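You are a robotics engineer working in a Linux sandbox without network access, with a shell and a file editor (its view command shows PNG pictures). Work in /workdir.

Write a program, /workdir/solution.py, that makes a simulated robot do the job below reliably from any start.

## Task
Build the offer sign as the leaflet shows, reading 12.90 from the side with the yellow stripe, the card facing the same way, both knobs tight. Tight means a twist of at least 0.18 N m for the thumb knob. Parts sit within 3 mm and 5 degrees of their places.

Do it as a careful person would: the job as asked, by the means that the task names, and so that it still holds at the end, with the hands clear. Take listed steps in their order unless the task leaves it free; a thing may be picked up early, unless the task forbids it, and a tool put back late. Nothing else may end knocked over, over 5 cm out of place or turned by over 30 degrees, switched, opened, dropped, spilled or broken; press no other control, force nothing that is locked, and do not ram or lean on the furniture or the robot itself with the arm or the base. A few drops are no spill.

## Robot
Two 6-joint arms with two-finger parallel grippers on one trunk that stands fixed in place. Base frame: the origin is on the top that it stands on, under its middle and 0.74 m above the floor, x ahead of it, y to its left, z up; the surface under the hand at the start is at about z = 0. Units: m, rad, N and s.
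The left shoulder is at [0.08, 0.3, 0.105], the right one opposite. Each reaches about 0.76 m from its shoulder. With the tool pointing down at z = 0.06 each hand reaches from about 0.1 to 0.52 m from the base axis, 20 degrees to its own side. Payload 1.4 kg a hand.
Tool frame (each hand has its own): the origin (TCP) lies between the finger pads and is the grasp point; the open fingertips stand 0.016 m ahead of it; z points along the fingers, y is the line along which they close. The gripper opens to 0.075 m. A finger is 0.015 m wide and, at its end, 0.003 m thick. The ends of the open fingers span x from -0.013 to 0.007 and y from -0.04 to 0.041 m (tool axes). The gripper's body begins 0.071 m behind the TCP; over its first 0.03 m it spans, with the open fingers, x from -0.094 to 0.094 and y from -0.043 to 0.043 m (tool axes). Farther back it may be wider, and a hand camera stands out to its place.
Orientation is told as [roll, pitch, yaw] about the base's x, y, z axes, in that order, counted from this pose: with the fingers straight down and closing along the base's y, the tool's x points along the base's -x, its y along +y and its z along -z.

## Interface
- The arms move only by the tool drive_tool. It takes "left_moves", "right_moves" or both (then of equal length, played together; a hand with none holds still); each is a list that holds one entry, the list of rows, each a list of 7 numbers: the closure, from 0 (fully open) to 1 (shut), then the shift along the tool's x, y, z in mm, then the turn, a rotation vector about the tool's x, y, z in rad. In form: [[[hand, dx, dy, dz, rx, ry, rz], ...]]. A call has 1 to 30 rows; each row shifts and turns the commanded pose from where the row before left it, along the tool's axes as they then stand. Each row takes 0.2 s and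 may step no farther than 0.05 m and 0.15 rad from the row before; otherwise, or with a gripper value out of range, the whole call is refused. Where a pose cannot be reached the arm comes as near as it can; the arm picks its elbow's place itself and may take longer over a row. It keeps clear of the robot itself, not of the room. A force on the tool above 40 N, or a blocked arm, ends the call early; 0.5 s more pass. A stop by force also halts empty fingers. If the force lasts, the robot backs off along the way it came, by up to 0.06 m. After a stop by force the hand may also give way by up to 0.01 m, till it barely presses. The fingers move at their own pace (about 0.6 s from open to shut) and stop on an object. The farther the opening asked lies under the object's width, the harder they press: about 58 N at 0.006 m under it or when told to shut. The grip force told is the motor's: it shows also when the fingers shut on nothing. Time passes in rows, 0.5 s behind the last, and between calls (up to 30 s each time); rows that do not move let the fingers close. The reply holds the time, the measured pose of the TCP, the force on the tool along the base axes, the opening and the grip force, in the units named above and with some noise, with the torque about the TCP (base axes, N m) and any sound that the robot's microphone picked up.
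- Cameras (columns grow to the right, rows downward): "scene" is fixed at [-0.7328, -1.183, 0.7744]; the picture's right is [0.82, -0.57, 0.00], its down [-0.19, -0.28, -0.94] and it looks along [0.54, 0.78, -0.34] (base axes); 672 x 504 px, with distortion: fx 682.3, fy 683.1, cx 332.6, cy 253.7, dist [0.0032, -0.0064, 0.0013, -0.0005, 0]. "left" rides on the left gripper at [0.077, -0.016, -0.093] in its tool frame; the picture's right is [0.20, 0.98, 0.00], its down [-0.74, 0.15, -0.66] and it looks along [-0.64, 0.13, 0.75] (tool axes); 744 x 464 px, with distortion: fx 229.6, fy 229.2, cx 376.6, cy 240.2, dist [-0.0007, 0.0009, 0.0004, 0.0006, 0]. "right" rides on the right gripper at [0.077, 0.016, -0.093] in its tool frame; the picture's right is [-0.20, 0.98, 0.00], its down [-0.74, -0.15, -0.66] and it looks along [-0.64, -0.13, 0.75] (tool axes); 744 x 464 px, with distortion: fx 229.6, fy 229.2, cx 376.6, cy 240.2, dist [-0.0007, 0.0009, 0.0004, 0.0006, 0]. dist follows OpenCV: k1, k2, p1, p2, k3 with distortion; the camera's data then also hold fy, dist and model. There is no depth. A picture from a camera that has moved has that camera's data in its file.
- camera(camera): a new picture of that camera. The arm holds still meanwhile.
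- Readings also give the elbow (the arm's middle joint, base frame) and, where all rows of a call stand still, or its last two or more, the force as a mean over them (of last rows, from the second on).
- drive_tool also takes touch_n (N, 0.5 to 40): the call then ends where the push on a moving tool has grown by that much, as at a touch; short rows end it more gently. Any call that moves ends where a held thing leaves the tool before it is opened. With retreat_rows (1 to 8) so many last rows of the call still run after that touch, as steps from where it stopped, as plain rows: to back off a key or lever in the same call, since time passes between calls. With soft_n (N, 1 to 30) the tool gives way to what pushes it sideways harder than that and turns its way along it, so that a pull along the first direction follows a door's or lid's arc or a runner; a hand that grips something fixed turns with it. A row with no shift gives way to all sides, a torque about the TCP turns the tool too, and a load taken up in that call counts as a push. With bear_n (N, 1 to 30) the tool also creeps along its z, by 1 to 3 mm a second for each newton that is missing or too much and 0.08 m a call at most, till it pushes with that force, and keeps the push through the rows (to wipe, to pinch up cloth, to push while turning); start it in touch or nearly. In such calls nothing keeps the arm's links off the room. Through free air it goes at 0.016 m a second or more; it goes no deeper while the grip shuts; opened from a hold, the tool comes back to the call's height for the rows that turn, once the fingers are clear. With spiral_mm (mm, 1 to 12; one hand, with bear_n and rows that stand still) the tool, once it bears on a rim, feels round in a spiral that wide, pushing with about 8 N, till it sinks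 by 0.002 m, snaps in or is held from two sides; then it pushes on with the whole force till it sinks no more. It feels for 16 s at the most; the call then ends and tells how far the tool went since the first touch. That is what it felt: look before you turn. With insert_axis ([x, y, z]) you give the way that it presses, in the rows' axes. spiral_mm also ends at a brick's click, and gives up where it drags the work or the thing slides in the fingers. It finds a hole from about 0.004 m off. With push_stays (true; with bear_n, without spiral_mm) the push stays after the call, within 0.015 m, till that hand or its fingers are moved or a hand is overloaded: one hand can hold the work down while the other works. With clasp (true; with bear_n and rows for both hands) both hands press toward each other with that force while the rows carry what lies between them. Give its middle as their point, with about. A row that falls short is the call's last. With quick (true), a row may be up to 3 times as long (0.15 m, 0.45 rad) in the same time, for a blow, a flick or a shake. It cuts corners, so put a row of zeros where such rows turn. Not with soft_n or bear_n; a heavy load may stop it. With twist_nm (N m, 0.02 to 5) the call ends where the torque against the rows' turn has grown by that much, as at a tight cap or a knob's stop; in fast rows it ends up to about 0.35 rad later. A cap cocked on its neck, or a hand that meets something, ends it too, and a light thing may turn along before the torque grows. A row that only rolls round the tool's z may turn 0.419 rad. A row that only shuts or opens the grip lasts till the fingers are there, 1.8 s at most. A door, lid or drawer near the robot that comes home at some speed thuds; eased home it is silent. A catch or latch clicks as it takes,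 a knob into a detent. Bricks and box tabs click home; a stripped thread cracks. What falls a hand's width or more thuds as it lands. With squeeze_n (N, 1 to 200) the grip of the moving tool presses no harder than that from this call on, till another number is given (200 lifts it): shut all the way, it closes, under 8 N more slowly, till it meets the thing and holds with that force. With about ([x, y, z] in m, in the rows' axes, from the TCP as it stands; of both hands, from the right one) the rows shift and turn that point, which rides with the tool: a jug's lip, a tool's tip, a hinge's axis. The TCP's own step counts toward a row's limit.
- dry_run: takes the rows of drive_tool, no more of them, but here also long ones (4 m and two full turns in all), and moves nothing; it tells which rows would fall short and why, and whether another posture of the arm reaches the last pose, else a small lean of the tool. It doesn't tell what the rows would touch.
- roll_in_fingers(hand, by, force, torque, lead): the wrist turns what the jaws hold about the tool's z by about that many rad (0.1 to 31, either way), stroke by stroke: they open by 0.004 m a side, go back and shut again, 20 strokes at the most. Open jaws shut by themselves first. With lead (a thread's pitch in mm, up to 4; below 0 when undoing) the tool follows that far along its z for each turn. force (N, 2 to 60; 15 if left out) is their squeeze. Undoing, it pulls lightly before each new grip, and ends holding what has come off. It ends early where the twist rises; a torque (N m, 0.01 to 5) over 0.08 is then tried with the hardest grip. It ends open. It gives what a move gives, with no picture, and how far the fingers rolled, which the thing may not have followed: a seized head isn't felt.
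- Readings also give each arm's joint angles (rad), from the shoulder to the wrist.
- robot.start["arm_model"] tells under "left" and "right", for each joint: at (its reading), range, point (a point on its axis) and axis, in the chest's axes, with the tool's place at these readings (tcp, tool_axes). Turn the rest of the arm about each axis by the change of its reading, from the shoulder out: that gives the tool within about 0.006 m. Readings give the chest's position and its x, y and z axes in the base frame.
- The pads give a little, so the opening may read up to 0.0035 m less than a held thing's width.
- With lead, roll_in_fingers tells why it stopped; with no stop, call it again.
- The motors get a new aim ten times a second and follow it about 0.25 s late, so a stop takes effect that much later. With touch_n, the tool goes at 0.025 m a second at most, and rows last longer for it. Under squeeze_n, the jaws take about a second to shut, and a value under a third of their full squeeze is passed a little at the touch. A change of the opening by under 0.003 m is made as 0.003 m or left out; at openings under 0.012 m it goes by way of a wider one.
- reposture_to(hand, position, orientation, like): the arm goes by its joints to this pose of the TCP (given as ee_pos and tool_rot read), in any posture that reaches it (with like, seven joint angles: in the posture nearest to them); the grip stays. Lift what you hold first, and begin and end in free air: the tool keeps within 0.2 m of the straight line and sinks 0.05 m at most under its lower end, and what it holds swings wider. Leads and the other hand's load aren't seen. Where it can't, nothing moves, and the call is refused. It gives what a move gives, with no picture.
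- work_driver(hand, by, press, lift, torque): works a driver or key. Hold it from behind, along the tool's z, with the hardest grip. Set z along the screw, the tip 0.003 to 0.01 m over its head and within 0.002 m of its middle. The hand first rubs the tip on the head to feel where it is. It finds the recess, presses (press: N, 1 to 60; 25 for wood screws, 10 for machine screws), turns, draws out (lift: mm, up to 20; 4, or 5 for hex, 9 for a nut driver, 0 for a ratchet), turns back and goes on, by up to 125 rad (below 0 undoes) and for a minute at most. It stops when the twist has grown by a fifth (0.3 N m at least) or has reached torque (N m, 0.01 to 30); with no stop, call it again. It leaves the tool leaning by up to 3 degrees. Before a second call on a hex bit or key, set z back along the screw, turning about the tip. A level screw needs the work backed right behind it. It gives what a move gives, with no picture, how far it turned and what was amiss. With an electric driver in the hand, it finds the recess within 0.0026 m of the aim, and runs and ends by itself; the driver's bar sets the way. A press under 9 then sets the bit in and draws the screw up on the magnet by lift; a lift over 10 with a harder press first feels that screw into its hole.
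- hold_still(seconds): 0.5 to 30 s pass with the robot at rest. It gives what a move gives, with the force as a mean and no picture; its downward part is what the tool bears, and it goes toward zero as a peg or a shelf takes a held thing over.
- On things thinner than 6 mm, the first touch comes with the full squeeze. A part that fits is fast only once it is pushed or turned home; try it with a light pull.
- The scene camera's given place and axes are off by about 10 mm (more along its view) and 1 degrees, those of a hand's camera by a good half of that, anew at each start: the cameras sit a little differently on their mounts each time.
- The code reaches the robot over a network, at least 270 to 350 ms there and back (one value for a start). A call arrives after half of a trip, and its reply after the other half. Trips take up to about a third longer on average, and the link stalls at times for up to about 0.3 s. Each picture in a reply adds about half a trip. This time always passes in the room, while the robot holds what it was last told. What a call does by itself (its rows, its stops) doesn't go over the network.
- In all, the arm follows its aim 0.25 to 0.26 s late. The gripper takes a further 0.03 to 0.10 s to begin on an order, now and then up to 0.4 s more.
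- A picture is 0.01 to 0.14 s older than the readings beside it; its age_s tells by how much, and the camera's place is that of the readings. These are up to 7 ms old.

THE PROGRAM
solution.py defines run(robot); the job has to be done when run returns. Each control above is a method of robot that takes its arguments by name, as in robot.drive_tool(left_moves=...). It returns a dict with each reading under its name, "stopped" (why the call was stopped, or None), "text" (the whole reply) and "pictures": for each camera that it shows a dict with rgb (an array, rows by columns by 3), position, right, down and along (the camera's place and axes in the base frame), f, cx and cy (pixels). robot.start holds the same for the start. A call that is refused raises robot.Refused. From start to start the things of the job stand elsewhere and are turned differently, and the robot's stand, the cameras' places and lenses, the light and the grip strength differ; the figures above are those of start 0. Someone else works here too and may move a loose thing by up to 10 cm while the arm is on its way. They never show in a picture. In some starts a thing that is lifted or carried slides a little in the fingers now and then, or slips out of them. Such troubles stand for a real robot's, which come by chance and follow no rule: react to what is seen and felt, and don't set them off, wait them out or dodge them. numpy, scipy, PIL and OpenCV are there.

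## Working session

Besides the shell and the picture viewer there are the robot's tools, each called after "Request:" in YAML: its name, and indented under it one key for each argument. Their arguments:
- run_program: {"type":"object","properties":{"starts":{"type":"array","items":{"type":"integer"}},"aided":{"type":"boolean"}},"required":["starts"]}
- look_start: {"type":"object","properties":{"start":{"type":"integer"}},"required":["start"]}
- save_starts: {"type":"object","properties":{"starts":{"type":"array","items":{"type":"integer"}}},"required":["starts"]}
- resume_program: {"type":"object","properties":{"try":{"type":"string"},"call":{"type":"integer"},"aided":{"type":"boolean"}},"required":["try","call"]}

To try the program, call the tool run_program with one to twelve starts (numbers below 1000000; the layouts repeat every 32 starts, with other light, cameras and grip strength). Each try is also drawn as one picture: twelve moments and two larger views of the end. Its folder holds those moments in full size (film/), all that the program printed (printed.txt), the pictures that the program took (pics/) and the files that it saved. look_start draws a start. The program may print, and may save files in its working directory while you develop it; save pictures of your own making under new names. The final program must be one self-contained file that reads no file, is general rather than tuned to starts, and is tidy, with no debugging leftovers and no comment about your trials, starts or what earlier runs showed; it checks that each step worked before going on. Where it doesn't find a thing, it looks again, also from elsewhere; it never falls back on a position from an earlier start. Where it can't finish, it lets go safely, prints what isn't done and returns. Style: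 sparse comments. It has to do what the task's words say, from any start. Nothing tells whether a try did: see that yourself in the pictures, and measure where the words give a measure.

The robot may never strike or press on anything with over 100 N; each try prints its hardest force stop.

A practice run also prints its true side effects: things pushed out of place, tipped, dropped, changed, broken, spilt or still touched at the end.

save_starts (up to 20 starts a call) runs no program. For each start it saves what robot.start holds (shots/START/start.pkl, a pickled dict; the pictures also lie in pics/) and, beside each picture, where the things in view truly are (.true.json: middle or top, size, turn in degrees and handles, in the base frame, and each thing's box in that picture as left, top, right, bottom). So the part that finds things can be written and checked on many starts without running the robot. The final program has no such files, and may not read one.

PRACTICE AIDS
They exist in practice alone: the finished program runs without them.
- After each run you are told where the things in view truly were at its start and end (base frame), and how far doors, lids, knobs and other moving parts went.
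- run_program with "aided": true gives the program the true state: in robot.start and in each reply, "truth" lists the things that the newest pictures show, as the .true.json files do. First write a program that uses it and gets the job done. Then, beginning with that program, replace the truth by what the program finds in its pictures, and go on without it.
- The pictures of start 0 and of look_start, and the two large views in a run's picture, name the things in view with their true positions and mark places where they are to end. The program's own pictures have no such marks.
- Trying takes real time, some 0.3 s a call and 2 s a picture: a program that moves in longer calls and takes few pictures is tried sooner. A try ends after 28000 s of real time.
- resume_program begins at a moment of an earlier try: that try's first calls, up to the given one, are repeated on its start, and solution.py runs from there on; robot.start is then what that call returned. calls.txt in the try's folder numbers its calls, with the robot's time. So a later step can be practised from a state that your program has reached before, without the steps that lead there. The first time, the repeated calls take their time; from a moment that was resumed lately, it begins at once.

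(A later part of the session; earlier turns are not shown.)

```bash
cd /workdir && cat src/k_grasp.py src/m_handle.py src/n_seats.py
```

```text
# ---------------------------------------------------------------- choosing a grasp

TIP = np.array([0, 0, 0.016])
PAD = grid(np.linspace(-0.006, 0.006, 4), [0], np.linspace(0, 0.015, 5))
OPENING, TIGHTEST = 0.012, 0.005


class Grasps:
    """Poses of the tool in a part's frame, with the width between the fingers and a cost for each."""

    def __init__(self, shape):
        found = []
        for face, (across, centre, half, tips) in enumerate(self.faces(shape)):
            spins = across @ rot(1, np.radians(np.arange(0, 360, 7.5))) @ DOWN
            turns = np.concatenate([spins, spins @ rot(2, np.pi)])
            for tip in centre + tips @ across.T:
                tools = frame(tip - turned(turns, TIP), turns)
                share = (abs((apply(tools, PAD) - centre) @ across) <= half).all(-1).mean(1)
                found += [(tools[k], 2 * half[1], 0.8 * (1 - share[k]) + 2.5 * norm(tip), 100 * face + k)
                          for k in np.flatnonzero(share > 0.4)]
        poses, widths, costs, kinds = map(np.array, zip(*found))
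        boxes = [(frame(box[:3]), box[3:]) for box in shape.boxes]
        palm = np.vstack([PALM, PALM * [1, -1, 1, 1]])
        fits = gaps_to_boxes(apply(poses, palm[:, :3]), palm[:, 3], boxes).min(1) > 0.008
        self.poses, self.widths, self.costs, self.kinds = poses[fits], widths[fits], costs[fits], kinds[fits]

    def various(self, costs, count):
        """The cheapest grasps that differ in their direction."""
        order = np.argsort(costs)[:np.isfinite(costs).sum()]
        return order[np.sort(np.unique(self.kinds[order], return_index=True)[1])][:count]

    @staticmethod
    def faces(shape):
        """Pairs of faces to pinch: their axes (y across), centre, half size and places for the fingertips."""
        centre, half = shape.boxes[0, :3], shape.boxes[0, 3:]
        if shape is KNOB:
            for across in rot(2, np.arange(12) * np.pi / 12):
                yield across, centre, np.array([0.014, 0.014, 0.0075]), grid([0], [0], [-0.005, -0.007])
        elif shape is POST:
            for across in rot(2, np.array([0, QUARTER])):
                yield across, centre, half, grid([-0.004, 0, 0.004], [0], np.arange(-0.025, 0.062, 0.017))
        elif shape is CARD:
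            yield np.eye(3), centre, half, grid(np.arange(-4, 5) * 0.017, [0], [0.017, 0.004, -0.01])
        elif shape.size[0] > 0.1:
            yield np.eye(3), centre, half, grid(np.linspace(-0.11, 0.11, 21), [0], np.array([3.2, 5, 7]) * MM - half[2])
        else:
            heights = [-0.012, -0.002, 0.007, 0.013]
            yield np.eye(3), centre, half, grid(spaced(2 * half[0], 0.009, 1), [0], heights)
            yield rot(2, QUARTER), centre, half[[1, 0, 2]], grid([-0.003, 0, 0.003], [0], heights)


@cache
def grasps_of(shape):
    return Grasps(shape)


Plan = namedtuple("Plan", "cost arm grasp width seat")
LIFT = np.array([0.028 * EZ, 0 * EZ])
RESTS = np.concatenate([rot(0, np.arange(4) * QUARTER), rot(1, np.array([QUARTER, -QUARTER]))])


class Seat:
    """Where a part is let go, in the frame of what bears it, and the offsets by which it gets there."""

    def __init__(self, bearer, local, path=LIFT, cost=0, final=True):
        self.bearer, self.local, self.path, self.cost, self.final = bearer, local, np.array(path), cost, final

    def poses(self):
        return self.bearer.T @ shifted(self.local, self.path)


def lifted(T):
    return np.array([shifted(T, lift) for lift in LIFT])


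class Grasper(Reader):
    """Finds grasps that serve both where a part is and where it has to go."""

    def hold_costs(self, arm, thing, path, among=slice(None)):
        """What it costs to hold a thing with each of the grasps all along a path; inf if it can't be."""
        grasps, boxes = grasps_of(thing.shape), self.obstacles([thing])
        tools = path[..., None, :, :] @ grasps.poses[among]
        widths = np.broadcast_to(grasps.widths[among], tools.shape[1:-2]).ravel()
        stages = tools.reshape(len(path), -1, 4, 4)
        costs = np.where(stages[0, :, 2, 2] > 0.05, np.inf, 0)
        for stage in stages:
            left = np.flatnonzero(costs < np.inf)
            costs[left[~within_limits(arm.solve(stage[left]))]] = np.inf
        for stage, opening in [(stages[-1], OPENING)] + [(stage, 0) for stage in stages]:
            left = np.flatnonzero(costs < np.inf)
            q = arm.solve(stage[left])
            room = self.clearance(arm, q, widths[left] + opening, boxes, working=True, alone=True)
            slack = np.minimum(np.minimum(q - LOW, HIGH - q).min(1), (q[:, 2] - ELBOW_BEND - 0.15) / 2)
            far = ramp(norm(pos(stage[left])[:, :2] - arm.home[:2]), 0.3, 0.7)
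            cost = 1.5 * ramp(room, 0.02, TIGHTEST) ** 2 + ramp(slack, 0.25, 0.04) ** 2 + 0.6 * far
            costs[left] = np.where(room > TIGHTEST, np.maximum(costs[left], cost), np.inf)
        return costs.reshape(tools.shape[1:-2])

    def way_out(self, arm, thing, T, tool, gap, alone=True):
        """A tool pose clear of a thing at T, with a free straight way to it from the given one."""
        boxes = self.obstacles([thing]) + thing.boxes(T)
        along, back = tool[:3, 0], -tool[:3, 2]
        clearance = partial(self.clearance, arm, gap=gap, boxes=boxes, alone=alone)
        least = min(TIGHTEST, clearance(arm.solve(tool[None]), working=True)[0] - 0.001)
        best = None, 0.007
        for way in (unit(EZ + back), back, EZ, unit(back + along), unit(back - along), along, -along):
            poses = shifted(tool, np.arange(1, 9)[:, None] * 0.01 * way)
            q = arm.solve(poses)
            count = np.cumprod(within_limits(q, 0.02)).sum()
            count = np.cumprod(clearance(q[:count], working=True) > least).sum()
            for pose, room in zip(poses, clearance(q[:count])):
                if room > best[1] + 0.001:
                    best = pose, room
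                if room > 0.018:
                    return pose
        return best[0]

    def best_plan(self, thing, options):
        """The cheapest of (cost, arm, grasp's index, seat) whose approach and retreat are free too."""
        grasps = grasps_of(thing.shape)
        for cost, arm, k, seat in sorted(options, key=lambda option: option[0])[:60]:
            grasp, width = grasps.poses[k], grasps.widths[k]
            if cost < np.inf and all(self.way_out(arm, thing, T, T @ grasp, width + OPENING) is not None
                                     for T in (thing.T, seat.poses()[-1])):
                return Plan(cost, arm, grasp, width, seat)
        return None

    def free_spots(self, thing, turns):
        """Poses in which a thing can be set down on the table, clear of all else."""
        places = grid(np.arange(0.08, 0.62, 0.035), np.arange(-0.7, 0.7, 0.035), [0])
        places = places[self.on_bench(places) & (np.minimum(*(norm(places - arm.home) for arm in self.arms)) < 0.5)]
        rests = thing.shape.resting(turns)[RNG.integers(len(turns), size=2500)]
        poses = frame(places[RNG.integers(len(places), size=2500)], rot(2, RNG.uniform(0, 2 * np.pi, 2500))) @ rests
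        room = gaps_to_boxes(apply(poses, thing.shape.rim), 0, self.obstacles([thing])).min(1)
        return poses[room > 0.022][:500]

    def plan(self, thing, seats):
        """A plan that takes a thing to one of seats, or else one that sets it down to be grasped anew."""
        grasps = grasps_of(thing.shape)
        fetch = {arm: grasps.costs + self.hold_costs(arm, thing, lifted(thing.T)) for arm in self.arms}
        bring = {arm: np.array([seat.cost + self.hold_costs(arm, thing, seat.poses()) for seat in seats])
                 for arm in self.arms}
        totals = {arm: fetch[arm] + bring[arm].min(0) for arm in self.arms}
        direct = self.best_plan(thing, [(totals[arm][k], arm, k, seats[bring[arm][:, k].argmin()])
                                        for arm in self.arms for k in np.argsort(totals[arm])[:60]])
        floor = min((grasps.costs + costs).min() for costs in bring.values())
        if thing.shape in IN_HOLDER and thing.T[2, 2] > 0.9 or direct and direct.cost < floor + 1.3:
            return direct
        spots = self.free_spots(thing, UPRIGHT)
        onward = np.full(len(spots), np.inf)
        for arm in self.arms:
            costs = grasps.costs + bring[arm].min(0)
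            among = grasps.various(costs, 10)
            ways = costs[among] + self.hold_costs(arm, thing, lifted(spots), among)
            onward = np.minimum(onward, ways.min(1, initial=np.inf))
        handy = np.argsort(onward)[:min(60, np.isfinite(onward).sum())]
        options = self.set_down_options(thing, fetch, spots[handy], 2 * onward[handy])
        if direct:
            return self.best_plan(thing, [o for o in options if o[0] + 0.5 < 2 * direct.cost]) or direct
        plan = self.best_plan(thing, options)
        if plan is None and len(handy):
            spots, goal = self.free_spots(thing, RESTS if thing.T[2, 2] < 0.9 else UPRIGHT)[:200], spots[handy[0]]
            plan = self.best_plan(thing, self.set_down_options(
                thing, fetch, spots, 6 * norm(pos(spots) - pos(goal)) + 3 * (1 - spots[:, 2, 2])))
        return plan

    def set_down_options(self, thing, fetch, spots, costs):
        seats, options = [Seat(self.base, inv(self.base.T) @ spot, final=False) for spot in spots], []
        for arm in self.arms:
            among = grasps_of(thing.shape).various(fetch[arm], 50)
            totals = costs[:, None] + fetch[arm][among] + self.hold_costs(arm, thing, lifted(spots), among)
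            options += [(totals[i, k], arm, among[k], seats[i]) for i, k in np.argwhere(totals < np.inf)]
        return options
# ---------------------------------------------------------------- picking up and putting down

IN_HAND = np.array([1.5, 0.3, 1.5, 10, 30, 10]) * 1e-3
SEATED = np.array([1, 0.7, 1, 10, 5, 10]) * 1e-3
PADS = frame(TIP)


def foot_points(shape):
    return grid([-0.5, 0.5], [0], [-0.5]) * shape.size


class Handler(Grasper):
    """Takes parts up and brings them to their seats, guided by the cameras."""

    def fetch(self, thing, plan):
        arm, gap, drive = plan.arm, plan.width + OPENING, self.drive
        self.park(self.other(arm))
        drive.grip(arm, gap)
        self.go(arm, arm.solve(self.way_out(arm, thing, thing.T, thing.T @ plan.grasp, gap)))
        note("near", self.look(arm)[thing], thing)
        drive.line(arm, thing.T @ plan.grasp, push=0)
        note("at", self.look(arm)[thing], thing)
        drive.settle(arm, thing.T @ plan.grasp, grid([0], [0], [0.016]), 0.0012, tries=3)
        drive.grip(arm, 0, 200 if thing.shape.size[0] > 0.2 or thing.shape in (POST, KNOB) else 30)
        note("gap", arm.gap, None)
        if not -0.005 < arm.gap - plan.width < 0.003:
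            raise Trouble(f"the {thing.name} is not between the fingers")
        slip = between(PADS, inv(arm.tool()) @ thing.T @ plan.grasp @ PADS) * [1, 0, 1, 0, 1, 0]
        self.put(thing, nudged(PADS, slip) @ inv(plan.grasp @ PADS), IN_HAND, arm, TIP)
        arm.held = thing
        drive.line(arm, shifted(arm.tool(), LIFT[0]))
        note("lifted", self.look(arm)[thing], thing)

    def watch(self, arm, seat):
        """Bring the other arm's camera to where it sees the held thing meet its seat, across this arm's view."""
        thing, watcher = arm.held, self.other(arm)
        corners = grid([-0.5, 0, 0.5], [-0.5, 0.5], [0]) * (thing.shape.size + 0.004) - thing.shape.size[2] / 2 * EZ
        points = np.vstack(apply(seat.poses()[[0, 1]], corners))
        own_ray = unit(pos(arm.tool() @ arm.lens()) - points.mean(0))

        def merit(shown, rays, q):
            ray = rays.mean(1)
            return (3 * np.minimum(2 * shown.mean(1), 0.7 + 0.3 * shown.mean(1)) * ramp(norm(ray), 0.75, 0.2)
                    * (0.3 + 0.7 * norm(np.cross(unit(ray), own_ray))) * ramp(unit(ray)[:, 2], 1.2, 0.7)
                    * ramp(pos(watcher.tool(q))[:, 2], 0.04, 0.16))

        centres, radii = arm.balls(arm.solve(seat.poses()[-1] @ inv(thing.T)), FULL_GAP)
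        taboo = [(frame(centre), np.full(3, radius)) for centre, radius in zip(centres, radii) if radius > 0.015]
        q, worth = self.viewpoint(watcher, points, merit, [thing], taboo)
        note("watch", worth, None)
        if worth > 0.3:
            self.go(watcher, q)

    def look_with_both(self, arm, thing):
        shares = [self.look(each)[thing] for each in (self.other(arm), arm)]
        note("both", [share or 0 for share in shares], thing)
        return max(share or 0 for share in shares)

    def align(self, arm, T):
        thing = arm.held
        points = foot_points(thing.shape)
        for _ in range(3):
            self.look_with_both(arm, thing)
            if norm((apply(thing.pose(), points) - apply(T, points)) * [1, 1, 0.3]).max() < 0.0009:
                break
            self.drive.settle(arm, T @ inv(thing.T), apply(thing.T, points), 0.0007)

    def hover(self, arm, seat):
        self.go(arm, arm.solve(seat.poses()[0] @ inv(arm.held.T)))
        self.watch(arm, seat)
        self.align(arm, seat.poses()[0])

    def above(self, arm, T):
        """How far the held thing's foot is above where it would be at T."""
        points = foot_points(arm.held.shape)
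        return (apply(arm.held.pose(), points) - apply(T, points))[:, 2].mean()

    def wiggle(self, arm, T, radius, depth=0.004):
        """Circle the held thing about its place, bearing down lightly, so that it drops in where it fits."""
        thing = arm.held
        level = shifted(T, (self.above(arm, T) - depth) * EZ)
        angles = np.arange(29) * np.pi / 4 + RNG.uniform(0, 2 * np.pi)
        size = np.interp(np.arange(29), [0, 20, 24, 28], [0.2, 1, 1, 0]) * radius
        moves = np.zeros((29, 6))
        moves[:, :3] = size[:, None] * rot(2, angles)[..., 0] * [0.5 if thing in self.tiles else 1, 1, 1] @ axes(T).T
        moves[:, 5] = size * np.sin(0.37 * angles) * min(1 / thing.shape.size[0], 12)
        self.drive.follow(arm, self.drive.reach(arm, nudged(level, moves) @ inv(thing.T)), push=0, rest=1)

    def lower(self, arm, seat):
        thing = arm.held
        for k in range(1, len(seat.path)):
            T = seat.poses()[k]
            self.drive.line(arm, shifted(T, -0.002 * EZ * (seat.path[k, 2] == 0)) @ inv(thing.T), 0.002, push=0)
            note("down %.3f" % seat.path[k][2], self.above(arm, T), thing)
            for radius in (0.002, 0.0035, 0.005, None):
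                if self.above(arm, T) < 0.0035:
                    break
                if radius is None:
                    raise Trouble(f"the {thing.name} does not go in")
                self.wiggle(arm, T, radius)
                note(" wiggled", self.above(arm, T), thing)
        self.look_with_both(arm, thing)
        if thing in self.tiles:
            self.drive.settle(arm, seat.poses()[-1] @ inv(thing.T), pos(thing.T)[None], 0.0012, tries=3)

    def release(self, arm, T):
        thing = arm.held
        self.drive.grip(arm, arm.gap + OPENING + 0.002)
        self.put(thing, T, SEATED)
        arm.held = None
        self.drive.line(arm, self.way_out(arm, thing, T, arm.tool(), arm.gap, alone=False))
        note("released", self.look(arm)[thing], thing)
# ---------------------------------------------------------------- where the parts go

TILE_PLACES = dict(zip(PRICE, np.array([-63.5, -30, -3.5, 23.5, 60.5]) * MM))
FEET = {POST: 0.014, TILE_RAIL: 0.04, CARD_RAIL: 0.094, CARD: 0.105, TOP_RAIL: 0.162, KNOB: 0.179}
FEET.update(dict.fromkeys(TILES.values(), 0.048))
SHOULDER, STUD_TOP = 0.162, 0.184


def place(shape, x=0, yaw=0):
    """A part's place in the frame of the base."""
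    return frame((x, 0, FEET[shape] + (shape.size[2] - BASE.size[2]) / 2), rot(2, yaw))


def rises(*heights):
    return np.outer(heights, EZ)


def post_seats(base, x):
    return [Seat(base, place(POST, x, yaw), rises(0.03, 0.015, 0)) for yaw in np.arange(4) * QUARTER]


def rail_seats(base, shape, drops):
    heights = np.r_[STUD_TOP + np.array([0.007, -0.007]), SHOULDER - np.arange(0.007, 0.2, 0.025)]
    heights -= FEET[shape]
    return [Seat(base, place(shape, 0, yaw), rises(*heights[heights > drop + 0.004], drop), 25 * drop)
            for yaw in (0, np.pi) for drop in drops]


def tile_seats(rail, mark):
    """Each tile comes down clear of its inner neighbour; the outer ones close up before they enter the groove."""
    shape, x = TILES[mark], TILE_PLACES[mark]
    clear = 0.0045 * np.sign(x) * (mark != ".")
    path = [(clear, 0, 0.056), (clear, 0, 0.01), (0, 0, 0.01) if mark in "10" else (clear, 0, 0), (0, 0, 0)]
    return [Seat(rail, inv(place(TILE_RAIL)) @ place(shape, x), path[:3 + (mark != ".")])]


def card_seats(rail):
    return [Seat(rail, inv(place(CARD_RAIL)) @ place(CARD), rises(0.014, 0))]


def knob_seats(base, x):
    return [Seat(base, place(KNOB, x, yaw), rises(0.012, 0)) for yaw in np.arange(12) * np.pi / 6]
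```

```bash
cd /workdir && cat dev/common.py dev/r_survey.py dev/r_knob.py dev/r_knob2.py dev/off.py dev/v10.py dev/lay.py dev/plans.py; ls runs; ls runs/023_start11
```

```text
import pickle, time, io, os, sys, traceback
NAMES={'sign base':'base','post holder':'holder','sign post':'post','offer card':'card','thumb knob':'knob','offer sign leaflet':'leaflet'}
def tname(n): return NAMES.get(n,'tile' if n.endswith('tile') else n)
class Rec:
    """counts calls, keeps the truth"""
    def __init__(self, robot):
        self._r=robot; self.start=robot.start; self.Refused=robot.Refused; self.n=0; self.log=[]; self.truth={}; self.last=robot.start
        self._t(robot.start)
    def _t(self,r):
        for t in r.get('truth') or []:
            for k in [k for k,o in self.truth.items() if k[0]==t['name'] and (t['name'] not in('sign post','thumb knob') or np.linalg.norm(np.subtract(o['centre'],t['centre']))<0.02)]: del self.truth[k]
            self.truth[(t['name'],tuple(t['centre']))]=t
        if r.get('truth') is not None: self.now=r['truth']
    def __getattr__(self,n):
        f=getattr(self._r,n)
        def g(**kw):
            try: r=f(**kw)
            except self.Refused as e:
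                print('REFUSED',n,e);raise
            self.n+=1;self._t(r)
            if n!='camera': self.last=r
            if r.get('stopped'): print('STOP',self.n,r['stopped'])
            odd=[l for l in r.get('text','').split('\n') if any(w in l for w in('reach','sound','hear','short','clear of'))]
            if odd: print('ODD',self.n,odd)
            return r
        return g
def shapes():
    out={k:v for k,v in globals().items() if isinstance(v,Shape)};out.update({'T'+k:v for k,v in TILES.items()});return out
class Pk(pickle.Pickler):
    def persistent_id(self,o):
        if isinstance(o,Shape): return ('shape',[k for k,v in shapes().items() if v is o][0])
        if isinstance(o,Rec): return ('robot',0)
        if isinstance(o,type) and globals().get(o.__name__) is o and o.__module__==Shape.__module__: return ('cls',o.__name__)
        return None
class Upk(pickle.Unpickler):
    robot=None
    def persistent_load(self,p): return shapes()[p[1]] if p[0]=='shape' else globals()[p[1]] if p[0]=='cls' else self.robot
def dump(job,name,keep=None):
    j=copy.copy(job);j.pools={}
    def slim(p):
        p=copy.copy(p)
        for k in('colours','free','window'): p.__dict__.pop(k,None)
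        return p
    j.pictures=[slim(p) for p in (job.pictures if keep is None else job.pictures[-keep:])];j.windows={a:slim(p) for a,p in job.windows.items()}
    j.truth=list(job.drive.robot.truth.values());j.call=job.drive.robot.n
    with open(name,'wb') as f: Pk(f).dump(j)
def restore(name,robot=None):
    u=Upk(open(name,'rb'));u.robot=robot;j=u.load();j.pools={a:posture_pool(a,25000) for a in j.arms}
    if robot is not None: robot.n=j.call;j.drive.take(robot.start)
    return j
def tpose(t): return frame(t['centre'],rot(2,np.radians(t['yaw'])))
def same(x,t):
    n=tname(t['name'])
    return x.name==n or n=='tile' and len(x.name)==6 and x.name[:5]=='tile '
def compare(job,truth):
    tb=[t for t in truth if t['name']=='sign base'][0];G=tpose(tb)@inv(job.base.T);out=[]
    for t in truth:
        c=[x for x in job.things if same(x,t)]
        if not c: continue
        c=[x for x in c if x.T is not None]
        if not c: out.append((t['name'],None));continue
        x=min(c,key=lambda x:norm(pos(G@x.pose())-t['centre']));P=G@x.pose()
        out.append((t['name'],(pos(P)-t['centre'])/MM,np.degrees(wrap(yaw_of(P)-np.radians(t['yaw']))),x))
    return out
def faults(job,truth):
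    bad=[]
    for n,e,*r in compare(job,truth):
        if e is None or norm(e)>(4 if 'leaf' not in n else 45): bad.append((n,None if e is None else np.round(e).tolist()))
        elif tname(n)=='tile' and len(r[1].name)==6 and MARK[n.split()[1]] in PRICE and (r[1].name[-1]!=MARK[n.split()[1]] or abs(r[0])>12): bad.append((n,r[1].name,round(r[0])))
        elif tname(n)=='card' and abs(r[0])>12: bad.append((n,round(r[0])))
    return bad
JOB=[None];TILT=[0];LOG=[None]
def say(*a):
    if LOG[0] is None: LOG[0]=open('log.txt','w')
    print(*a,file=LOG[0],flush=True)
def r1(v,k=1000): return np.round(np.asarray(v,float)*k,1).tolist()
def truth_of(job,thing):
    """true pose (yaw only) in the belief's frame, from the newest reply that listed it"""
    rob=job.drive.robot;tr=list(rob.truth.values());tb=[t for t in tr if t['name']=='sign base']
    if not tb: return None
    G=job.base.T@inv(tpose(tb[0]));P=thing.pose()
    c=[t for t in getattr(rob,'now',[]) if same(thing,t)]
    if not c: return None
    t=min(c,key=lambda t:norm(pos(G@tpose(t))-pos(P)));T=G@tpose(t);TILT[0]=t.get('tilt')
    return T if norm(pos(T)-pos(P))<0.05 else None
def note(what,val,thing):
    job=JOB[0]
    if job is None: return print(what,val)
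    s='%4d %s %s'%(job.drive.robot.n,what,np.round(val,4) if val is not None else None)
    if thing is not None and thing.T is not None:
        B=inv(job.base.T);P=B@thing.pose();T=truth_of(job,thing)
        s+=' %s bel %s tilt %s yaw %.1f'%(thing.name,r1(pos(P)+[0,0,.018]),r1(P[:2,2]),np.degrees(yaw_of(P)))
        if T is not None: s+=' err %s %.1f t%s'%(r1(pos(P)-pos(B@T)),np.degrees(wrap(yaw_of(P)-yaw_of(B@T),QUARTER)),TILT[0])
    say(s)
def resume(path,robot,cls):
    robot=Rec(robot);job=restore(path,robot);job.__class__=cls;JOB[0]=job
    for t in job.truth: robot.truth[(t['name'],tuple(t['centre']))]=t
    return robot,job
def fix_gauge(job):
    job.correct(np.eye(len(job.cov))[job.base.slots],1e10*np.eye(6),np.zeros(6))
MARK=dict(one='1',two='2',nine='9',zero='0',three='3',six='6',point='.')
def true_tiles(job):
    tr=list(job.drive.robot.truth.values());G=job.base.T@inv(tpose([t for t in tr if t['name']=='sign base'][0]));out={}
    for t in tr:
        if tname(t['name'])=='tile':
            m=MARK[t['name'].split()[1]];T=G@tpose(t);x=min(job.tiles,key=lambda x:norm(pos(x.T)-pos(T)));x.shape=TILES[m];job.put(x,T);out[m]=x
    return out
def install(job,thing,seats):
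    for _ in range(4):
        plan=job.plan(thing,seats);arm,seat=plan.arm,plan.seat;t=seat.poses()[-1]@plan.grasp
        say('PLAN',thing.name,arm.name,round(plan.cost,2),'w',plan.width,'final',seat.final,'tilt',int(np.degrees(np.arccos(-t[2,2]))*np.sign(t[2,0]+1e-9)),r1(apply(plan.grasp,TIP)))
        job.fetch(thing,plan)
        if seat.final:
            job.hover(arm,seat);job.lower(arm,seat);job.release(arm,seat.bearer.T@seat.local);note('watched',job.look(job.other(arm))[thing],thing);return
        job.go(arm,arm.solve(seat.poses()[0]@inv(thing.T)));note('over',job.look(arm)[thing],thing)
        job.drive.line(arm,shifted(seat.poses()[-1],-0.002*EZ)@inv(thing.T),push=0);note('set',None,thing)
        job.release(arm,seat.poses()[-1]);job.put(thing,seat.poses()[-1]);note('again',job.look(arm)[thing],thing)
class Dev(Reader):
    dumped=False
    def find_all(self,pictures):
        if not self.dumped: self.dumped=True;dump(self,'cover.pkl')
        super().find_all(pictures)
def run(robot):
    robot=Rec(robot);t0=time.process_time();job=JOB[0]=Dev(robot)
    try: job.survey();job.read_tiles()
    except Exception: print(traceback.format_exc()[-600:])
    dump(job,'survey.pkl')
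    print('cpu',round(time.process_time()-t0),'calls',robot.n,'pics',len(job.pictures),'BAD',faults(job,list(robot.truth.values())))
def stroke_for(self,knob):
    boxes, yaws, strokes = self.obstacles([knob]), np.arange(0, -4*np.pi, -0.1), []
    for arm, tilt in itertools.product(self.arms, np.arange(-0.8, 0.81, 0.1)):
        grasp = frame(0.004*EZ, rot(1, tilt) @ DOWN) @ frame(-0.009*EZ)
        q = arm.solve(frame(pos(knob.T), rot(2, yaws)) @ grasp)
        free = within_limits(q, 0.08)
        free[free] = self.clearance(arm, q[free], 0.04, boxes, working=True, alone=True) > TIGHTEST
        for good, run in itertools.groupby(range(len(yaws)), free.__getitem__):
            run=list(run)
            if good: strokes.append((0.1*len(run)-abs(tilt),arm,grasp,yaws[run]))
    return max(strokes,key=lambda s:s[0])[1:]
def twist(job,arm,knob):
    d=job.drive;tau=STIFFNESS*(arm.aim-d.neutral(arm,arm.q)-arm.lean*arm.lag)
    J=(twists(np.eye(3),-pos(knob.T))@arm.jacobian(arm.q)).T*[3,3,3,.05,.05,1]
    w=J.T@np.linalg.solve(J@J.T+np.diag((0.5*STIFFNESS*FRICTION_LAG)**2),tau)*[3,3,3,.05,.05,1]
    return np.round(w,2).tolist()
def run(robot):
    robot,job=resume('/workdir/runs/019_start1/top.pkl',robot,Handler);d=job.drive;job.pictures=[]
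    def tell(what):
        t=min([t for t in robot.now if 'knob' in t['name']] or [dict(centre=[0,0,0],yaw=0,tilt=0)],key=lambda t:-t['centre'][2])
        say(robot.n,what,twist(job,arm,knob),robot.last[arm.name+'_wrist_torque'],robot.last[arm.name+'_force'],'gap',arm.gap,robot.last[arm.name+'_finger_force'],'T',t['centre'],t['yaw'],t['tilt'],'yaw %.1f'%np.degrees(yaw_of(arm.tool()@inv(grasp))))
    try:
        knob=job.knobs[0];job.put(knob,frame(np.r_[pos(knob.T)[:2],.01]))
        install(job,knob,knob_seats(job.base,-.1));dump(job,'on.pkl',12)
        arm,grasp,yaws=stroke_for(job,knob);say(arm.name,yaws[0],yaws[-1],grasp[2,2:3]);job.park(job.other(arm))
        def tool(y,dz=0): return frame(pos(knob.T)+dz*EZ,rot(2,y))@grasp
        d.grip(arm,0.04);job.go(arm,arm.solve(job.way_out(arm,knob,knob.T,tool(yaws[0]),0.04)));job.look(arm);d.line(arm,tool(yaws[0]))
        for k in range(18):
            job.loosen(knob,np.array([.5,.5,.5,0,0,0])*1e-3);note('seen',job.look(arm)[knob],knob)
            d.settle(arm,tool(yaws[0]),grid([0],[0],[.009]),0.0012,tries=2)
            d.grip(arm,0,8)
            if k==0: tell('gripped')
            goals=d.reach(arm,tool(yaws));d.follow(arm,goals,push=np.array([d.lead(arm,q,-3*EZ,TIP) for q in goals]));tell('turned')
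            if k%4==3: dump(job,'s%d.pkl'%k,2)
            d.grip(arm,0.04);d.follow(arm,d.reach(arm,tool(yaws[::-1])))
    except Exception: print(traceback.format_exc()[-400:])
    dump(job,'end.pkl',4)
def stroke_for(self,knob):
    boxes, yaws, strokes = self.obstacles([knob]), np.arange(0, -4*np.pi, -0.1), []
    for arm, tilt in itertools.product(self.arms, np.arange(-0.8, 0.81, 0.1)):
        grasp = frame(0.004*EZ, rot(1, tilt) @ DOWN) @ frame(-0.009*EZ)
        q = arm.solve(frame(pos(knob.T), rot(2, yaws)) @ grasp)
        free = within_limits(q, 0.08)
        free[free] = self.clearance(arm, q[free], 0.04, boxes, working=True, alone=True) > TIGHTEST
        for good, run in itertools.groupby(range(len(yaws)), free.__getitem__):
            run=list(run)
            if good: strokes.append((0.1*len(run)-abs(tilt),arm,grasp,yaws[run]))
    return max(strokes,key=lambda s:s[0])[1:]
def twist(job,arm,knob):
    d=job.drive;tau=STIFFNESS*(arm.aim-d.neutral(arm,arm.q)-arm.lean*arm.lag)
    J=(twists(np.eye(3),-pos(knob.T))@arm.jacobian(arm.q)).T*[3,3,3,.05,.05,1]
    w=J.T@np.linalg.solve(J@J.T+np.diag((0.5*STIFFNESS*FRICTION_LAG)**2),tau)*[3,3,3,.05,.05,1]
    return np.round(w,2).tolist()
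def run(robot):
    robot,job=resume('/workdir/runs/021_start1/end.pkl',robot,Handler);d=job.drive;job.pictures=[]
    def tell(what):
        t=min([t for t in robot.now if 'knob' in t['name']] or [dict(centre=[0,0,0],yaw=0,tilt=0)],key=lambda t:-t['centre'][2])
        say(robot.n,what,twist(job,arm,knob),robot.last[arm.name+'_wrist_torque'],robot.last[arm.name+'_force'],'gap',arm.gap,robot.last[arm.name+'_finger_force'],'T',t['centre'],t['yaw'],[t['yaw'] for t in robot.now if t['name']=='sign post'],'yaw %.1f'%np.degrees(yaw_of(arm.tool()@inv(grasp))))
    try:
        knob=job.knobs[0]
        arm,grasp,yaws=stroke_for(job,knob)
        def tool(y,dz=0): return frame(pos(knob.T)+dz*EZ,rot(2,y))@grasp
        d.follow(arm,d.reach(arm,tool(yaws[:8])));tell('free')
        for squeeze,n in ((20,7),(200,10)):
            d.grip(arm,0,squeeze);tell('gripped')
            y0=yaw_of(arm.tool()@inv(grasp));T0=arm.tool();about=lambda a:frame(pos(knob.T),rot(2,a))@frame(-pos(knob.T))@T0
            for k in range(1,n+1):
                goals=d.reach(arm,[about(-0.03*k)]);d.follow(arm,goals,push=1e-9);arm.goal=goals[-1];tell('step %.1f'%np.degrees(y0-.03*k))
                if robot.last[arm.name+'_wrist_torque'][2]>1.1: break
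            arm.goal=arm.q.copy();d.grip(arm,0.04);tell('open')
    except Exception: print(traceback.format_exc()[-400:])
import sys;sys.path.insert(0,'/workdir/tools');sys.path.insert(0,'/workdir/dev')
import build;build.load(['/workdir/dev/common.py'])
from sol import *
import sol,pickle,time,glob
from mont import mont
def draw(p,items,k=1,boxes=[],flip=True):
    im=cv2.resize(np.ascontiguousarray(p.rgb[...,::-1].astype(np.uint8)),None,fx=k,fy=k,interpolation=cv2.INTER_CUBIC)
    for shape,T in items:
        o=Outline(p,shape,T,boxes)
        if not len(o.points): continue
        u,n,J=o.project(T);d,w=o.nearest_edges(u,n,2)
        for ui,di,wi in zip(u,d,w):
            x,y=np.round((ui+.5)*k-.5).astype(int);c=(255,0,0) if wi==0 else (0,255,0) if abs(di)<.8 else (255,0,255)
            if k>1: cv2.circle(im,(int(x),int(y)),1,c,-1)
            else: im[y:y+2,x:x+2]=c
    return im[::-1,::-1].copy() if flip else im
def cmap(p):
    pal=np.array([(255,0,0),(255,255,255),(0,0,255),(0,255,255),(0,255,0),(0,100,200),(0,0,0)],np.float32)
    return (np.clip(np.moveaxis(p.colours,0,-1).astype(np.float32).clip(0,1)@pal,0,255)*(.3+.7*p.free[...,None])).astype(np.uint8)[::-1,::-1].copy()
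def crop(p,point,size=60,k=5,items=[],gamma=1):
    u=p.pixels(apply(inv(p.pose()),point));im=draw(p,items,k,flip=False)
    im=cv2.getRectSubPix(im,(size*k,size*k),tuple(((u+.5)*k).tolist()))[::-1,::-1].copy()
    return (255*(im/255.)**gamma).astype(np.uint8)
def latest(s,name='survey.pkl'): return sorted(glob.glob(f'/workdir/runs/*_start{s}/{name}'))[-1]
def lines(p,items,k,point,size):
    """zoomed crop with thin model edges"""
    u0=p.pixels(apply(inv(p.pose()),point));M=np.array([[k,0,size*k/2-k*u0[0]],[0,k,size*k/2-k*u0[1]]])
    im=cv2.warpAffine(np.ascontiguousarray(p.rgb[...,::-1]),M,(size*k,size*k),flags=cv2.INTER_CUBIC)
    for shape,T in items:
        o=Outline(p,shape,T,[])
        if len(o.points):
            for u in o.project(T)[0]: cv2.circle(im,tuple(np.round((M@np.r_[u,1])*4).astype(int).tolist()),5,(0,255,0) if shape is not BASE else (255,0,255),-1,cv2.LINE_AA,2)
    return im[::-1,::-1].copy()
def sheet(ims,n,name='a'):
    ims=list(ims)
    while len(ims)%n: ims.append(ims[0]*0)
    cv2.imwrite(f'/workdir/view/{name}.png',np.vstack([np.hstack(ims[k:k+n]) for k in range(0,len(ims),n)]))
SH={'base':BASE,'holder':HOLDER,'card':CARD,'post':POST,'knob':KNOB,'tile rail':TILE_RAIL,'card rail':CARD_RAIL,'top rail':TOP_RAIL,'leaflet':LEAFLET}
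def true_items(job):
    G=job.base.T@inv(tpose([t for t in job.truth if t['name']=='sign base'][0]));out=[]
    for t in job.truth:
        n=tname(t['name']);T=G@tpose(t)
        if n=='tile': out.append((TILES[MARK[t['name'].split()[1]]],T))
        elif n=='leaflet': out.append((LEAFLET,T@frame((0,-0.0295,0),LEAFLET_LEAN)))
        elif n in SH: out.append((SH[n],T))
    return out
from off import *
job=restore(latest(sys.argv[1],sys.argv[2]+'.pkl'))
print(len(job.pictures),[p.arm.name[0] for p in job.pictures])
for a in job.arms: print(a.cal[[0,6,7]]*1000)
ks=list(map(int,sys.argv[3:])) or range(12)
items=true_items(job)
sheet([cv2.resize(draw(job.pictures[k],items),None,fx=.8,fy=.8,interpolation=cv2.INTER_AREA) for k in ks],3)
# offline layouts from the truth
from off import *
import re,json,os
SH={'base':BASE,'holder':HOLDER,'card':CARD,'post':POST,'knob':KNOB,'tile rail':TILE_RAIL,'card rail':CARD_RAIL,'top rail':TOP_RAIL}
MARK=dict(one='1',two='2',nine='9',zero='0',three='3',six='6',point='.')
class Fake:
    Refused=Exception
    start=pickle.load(open('/workdir/shots/1/start.pkl','rb'))
def layouts():
    return json.load(open('/workdir/data/layouts.json'))
def job_for(truth,cls):
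    j=cls(Fake());j.surveyed=True;j.tile={};used=set()
    for a in j.arms: a.q=a.goal=a.aim=mirrored(a,PARK)
    for t in truth:
        n=tname(t['name']);c=[x for x in j.things if x.name==n and x not in used]
        if not c: continue
        x=c[0];used.add(x);T=tpose(t)
        if n=='leaflet': T=T@frame((0,-0.0295,0),LEAFLET_LEAN)
        if n=='tile': m=MARK[t['name'].split()[1]];x.shape=TILES[m];j.tile[m]=x
        j.put(x,T)
    return j
from lay import *
def desc(p):
    if p is None: return 'NONE'
    t=p.seat.poses()[-1]@p.grasp;z=t[:3,2];tilt=np.degrees(np.arccos(-z[2]))*np.sign(t[2,0]+1e-9)
    tip=apply(p.grasp,TIP)*1000
    return '%s%.1f w%d t%d (%d,%d)'%(p.arm.name[0],p.cost,p.width*1000,tilt,tip[0],tip[2])+(' d%d'%(1000*p.seat.path[-1][2]) if p.seat.path[-1][2] else '')
for s,th in layouts().items():
    if len(sys.argv)>1 and s not in sys.argv[1:]: continue
    j=job_for(th,Grasper);out=[];t0=time.time();b=j.base
    steps=[(j.posts[0],post_seats(b,-.1)),(j.posts[1],post_seats(b,.1)),(j.rails[0],rail_seats(b,TILE_RAIL,[0,.01,.02,.035,.06]))]
    steps+=[(j.tile[m],tile_seats(j.rails[0],m)) for m in '.2910']
    steps+=[(j.rails[1],rail_seats(b,CARD_RAIL,[0,.015])),(j.card,card_seats(j.rails[1])),(j.rails[2],rail_seats(b,TOP_RAIL,[0]))]
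    steps+=[(k,knob_seats(b,x)) for k,x in zip(j.knobs,(-.1,.1))]
    for thing,S in steps:
        o=[]
        for _ in range(4):
            p=j.plan(thing,S);o.append(desc(p))
            if p is None or p.seat.final: break
            thing.T=p.seat.poses()[-1]
        out.append(' > '.join(o));thing.T=S[0].bearer.T@S[0].local
    print(s,'%.0fs'%(time.time()-t0),' | '.join(n+':'+o for n,o in zip('P P TR . 2 9 1 0 CR C TOP K K'.split(),out)),flush=True)
002_start1
004_start1
005_start1
006_start1
006_start33
007_start0
007_start30
007_start6
008_start1
008_start2
008_start3
008_start30
008_start4
008_start5
008_start6
008_start7
008_start8
008_start9
009_start1
010_start1
011_start1
012_start0
012_start1
012_start30
012_start6
013_start1
014_start1
015_start1
016_start1
017_start1
018_start1
019_start1
020_start1
021_start1
022_start1
023_start10
023_start11
023_start12
023_start13
023_start14
023_start15
023_start16
023_start17
023_start18
023_start19
023_start20
023_start30
calls.txt
cover.pkl
film
film.png
log.txt
pics
printed.txt
solution.py
survey.pkl
```

```bash
cd /workdir/dev && echo "sol.Dev=sol.Reader" >> off.py && python v10.py 11 cover 0 1 2 3 4 5 6 7 8 9 10 11; cat ../runs/023_start11/log.txt | head -30; cat ../runs/023_start11/printed.txt | head
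```

```text
21 ['l', 'l', 'l', 'l', 'l', 'l', 'r', 'r', 'r', 'l', 'l', 'l', 'l', 'l', 'l', 'l', 'l', 'l', 'r', 'r', 'r']
[[  0.3607 -34.8126  75.5725 -64.1744 -34.9984  17.4027]
 [  9.1721   3.2382 -15.5576  -7.2365 -41.516    4.3552]
 [-12.5351 -14.1166  -7.9387   7.9593  -5.0037   4.2723]]
[[-12.7056   8.615    0.5447  54.0751  22.7817  73.127 ]
 [ -3.7172  -8.055   -2.233    2.5461 -16.3157  -5.6064]
 [ -1.1021  -0.5505  -2.8249   1.1783 -18.5162   2.968 ]]
  86 leaflet 0.3911
  86 hit holder [0.374 0.353 0.012] 0.2975
  86 hit tile rail [0.227 0.695 0.007] 0.4436
  86 hit card rail [0.022 0.557 0.01 ] 0.4243
  86 hit tile [0.275 0.152 0.025] 0.557
  86 hit tile [0.274 0.153 0.025] 0.4817
  86 hit tile [ 0.161 -0.052  0.025] 0.4108
  86 hit tile [ 0.154 -0.057  0.025] 0.3846
  86 hit tile [0.268 0.151 0.025] 0.3737
  86 hit tile [0.341 0.131 0.025] 0.3448
  86 hit tile [0.304 0.085 0.025] 0.1992
  86 hit tile [ 0.163 -0.048  0.025] 0.1102
  86 hit knob [ 0.64  -0.063  0.01 ] 0.379
  86 hit knob [0.302 0.572 0.01 ] 0.2526
  86 hit knob [ 0.583 -0.043  0.01 ] 0.1858
  86 hit knob [0.06  0.208 0.01 ] 0.1469
  86 hit knob [0.068 0.197 0.01 ] 0.1275
 113 hit holder [0.374 0.35  0.012] 0.2832
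 113 hit tile rail [0.231 0.693 0.007] 0.3649
 113 hit card rail [0.715 0.037 0.01 ] 0.3541
 113 hit top rail [ 0.68  -0.006  0.006] 0.1701
 113 hit tile [0.337 0.126 0.025] 0.3393
 113 hit tile [0.223 0.064 0.025] 0.2658
 113 hit tile [0.224 0.057 0.025] 0.2169
 113 hit tile [0.222 0.057 0.025] 0.1604
 113 hit knob [0.302 0.572 0.01 ] 0.3377
 113 hit knob [-0.035  0.383  0.01 ] 0.2437
 113 hit knob [0.064 0.206 0.01 ] 0.19
 113 hit knob [0.062 0.206 0.01 ] 0.1445
 113 hit knob [0.021 0.066 0.01 ] 0.1347
Traceback (most recent call last):
  File "solution.py", line 2068, in run
    try: job.survey();job.read_tiles()
                      ~~~~~~~~~~~~~~^^
  File "solution.py", line 1592, in read_tiles
    raise Failure("the tiles can't all be read")
<run_path>.Failure: the tiles can't all be read

cpu 131 calls 138 pics 36 BAD [('offer sign leaflet', [-29.0, 42.0, -1.0]), ('figure three tile', [-120.0, -14.0, -0.0]), ('figure six tile', [-40.0, -84.0, -0.0]), ('tile rail', None), ('card rail', None), ('top rail', [9.0, 2.0, 0.0]), ('sign post', None), ('sign post', None), ('offer card', None), ('figure one tile', [-111.0, 101.0, 0.0]), ('decimal point tile', [-66.0, 20.0, 0.0]), ('figure nine tile', [22.0, 29.0, -0.0]), ('figure zero tile', [-31.0, 74.0, 0.0]), ('thumb knob', None), ('thumb knob', None), ('post holder', None)]
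```

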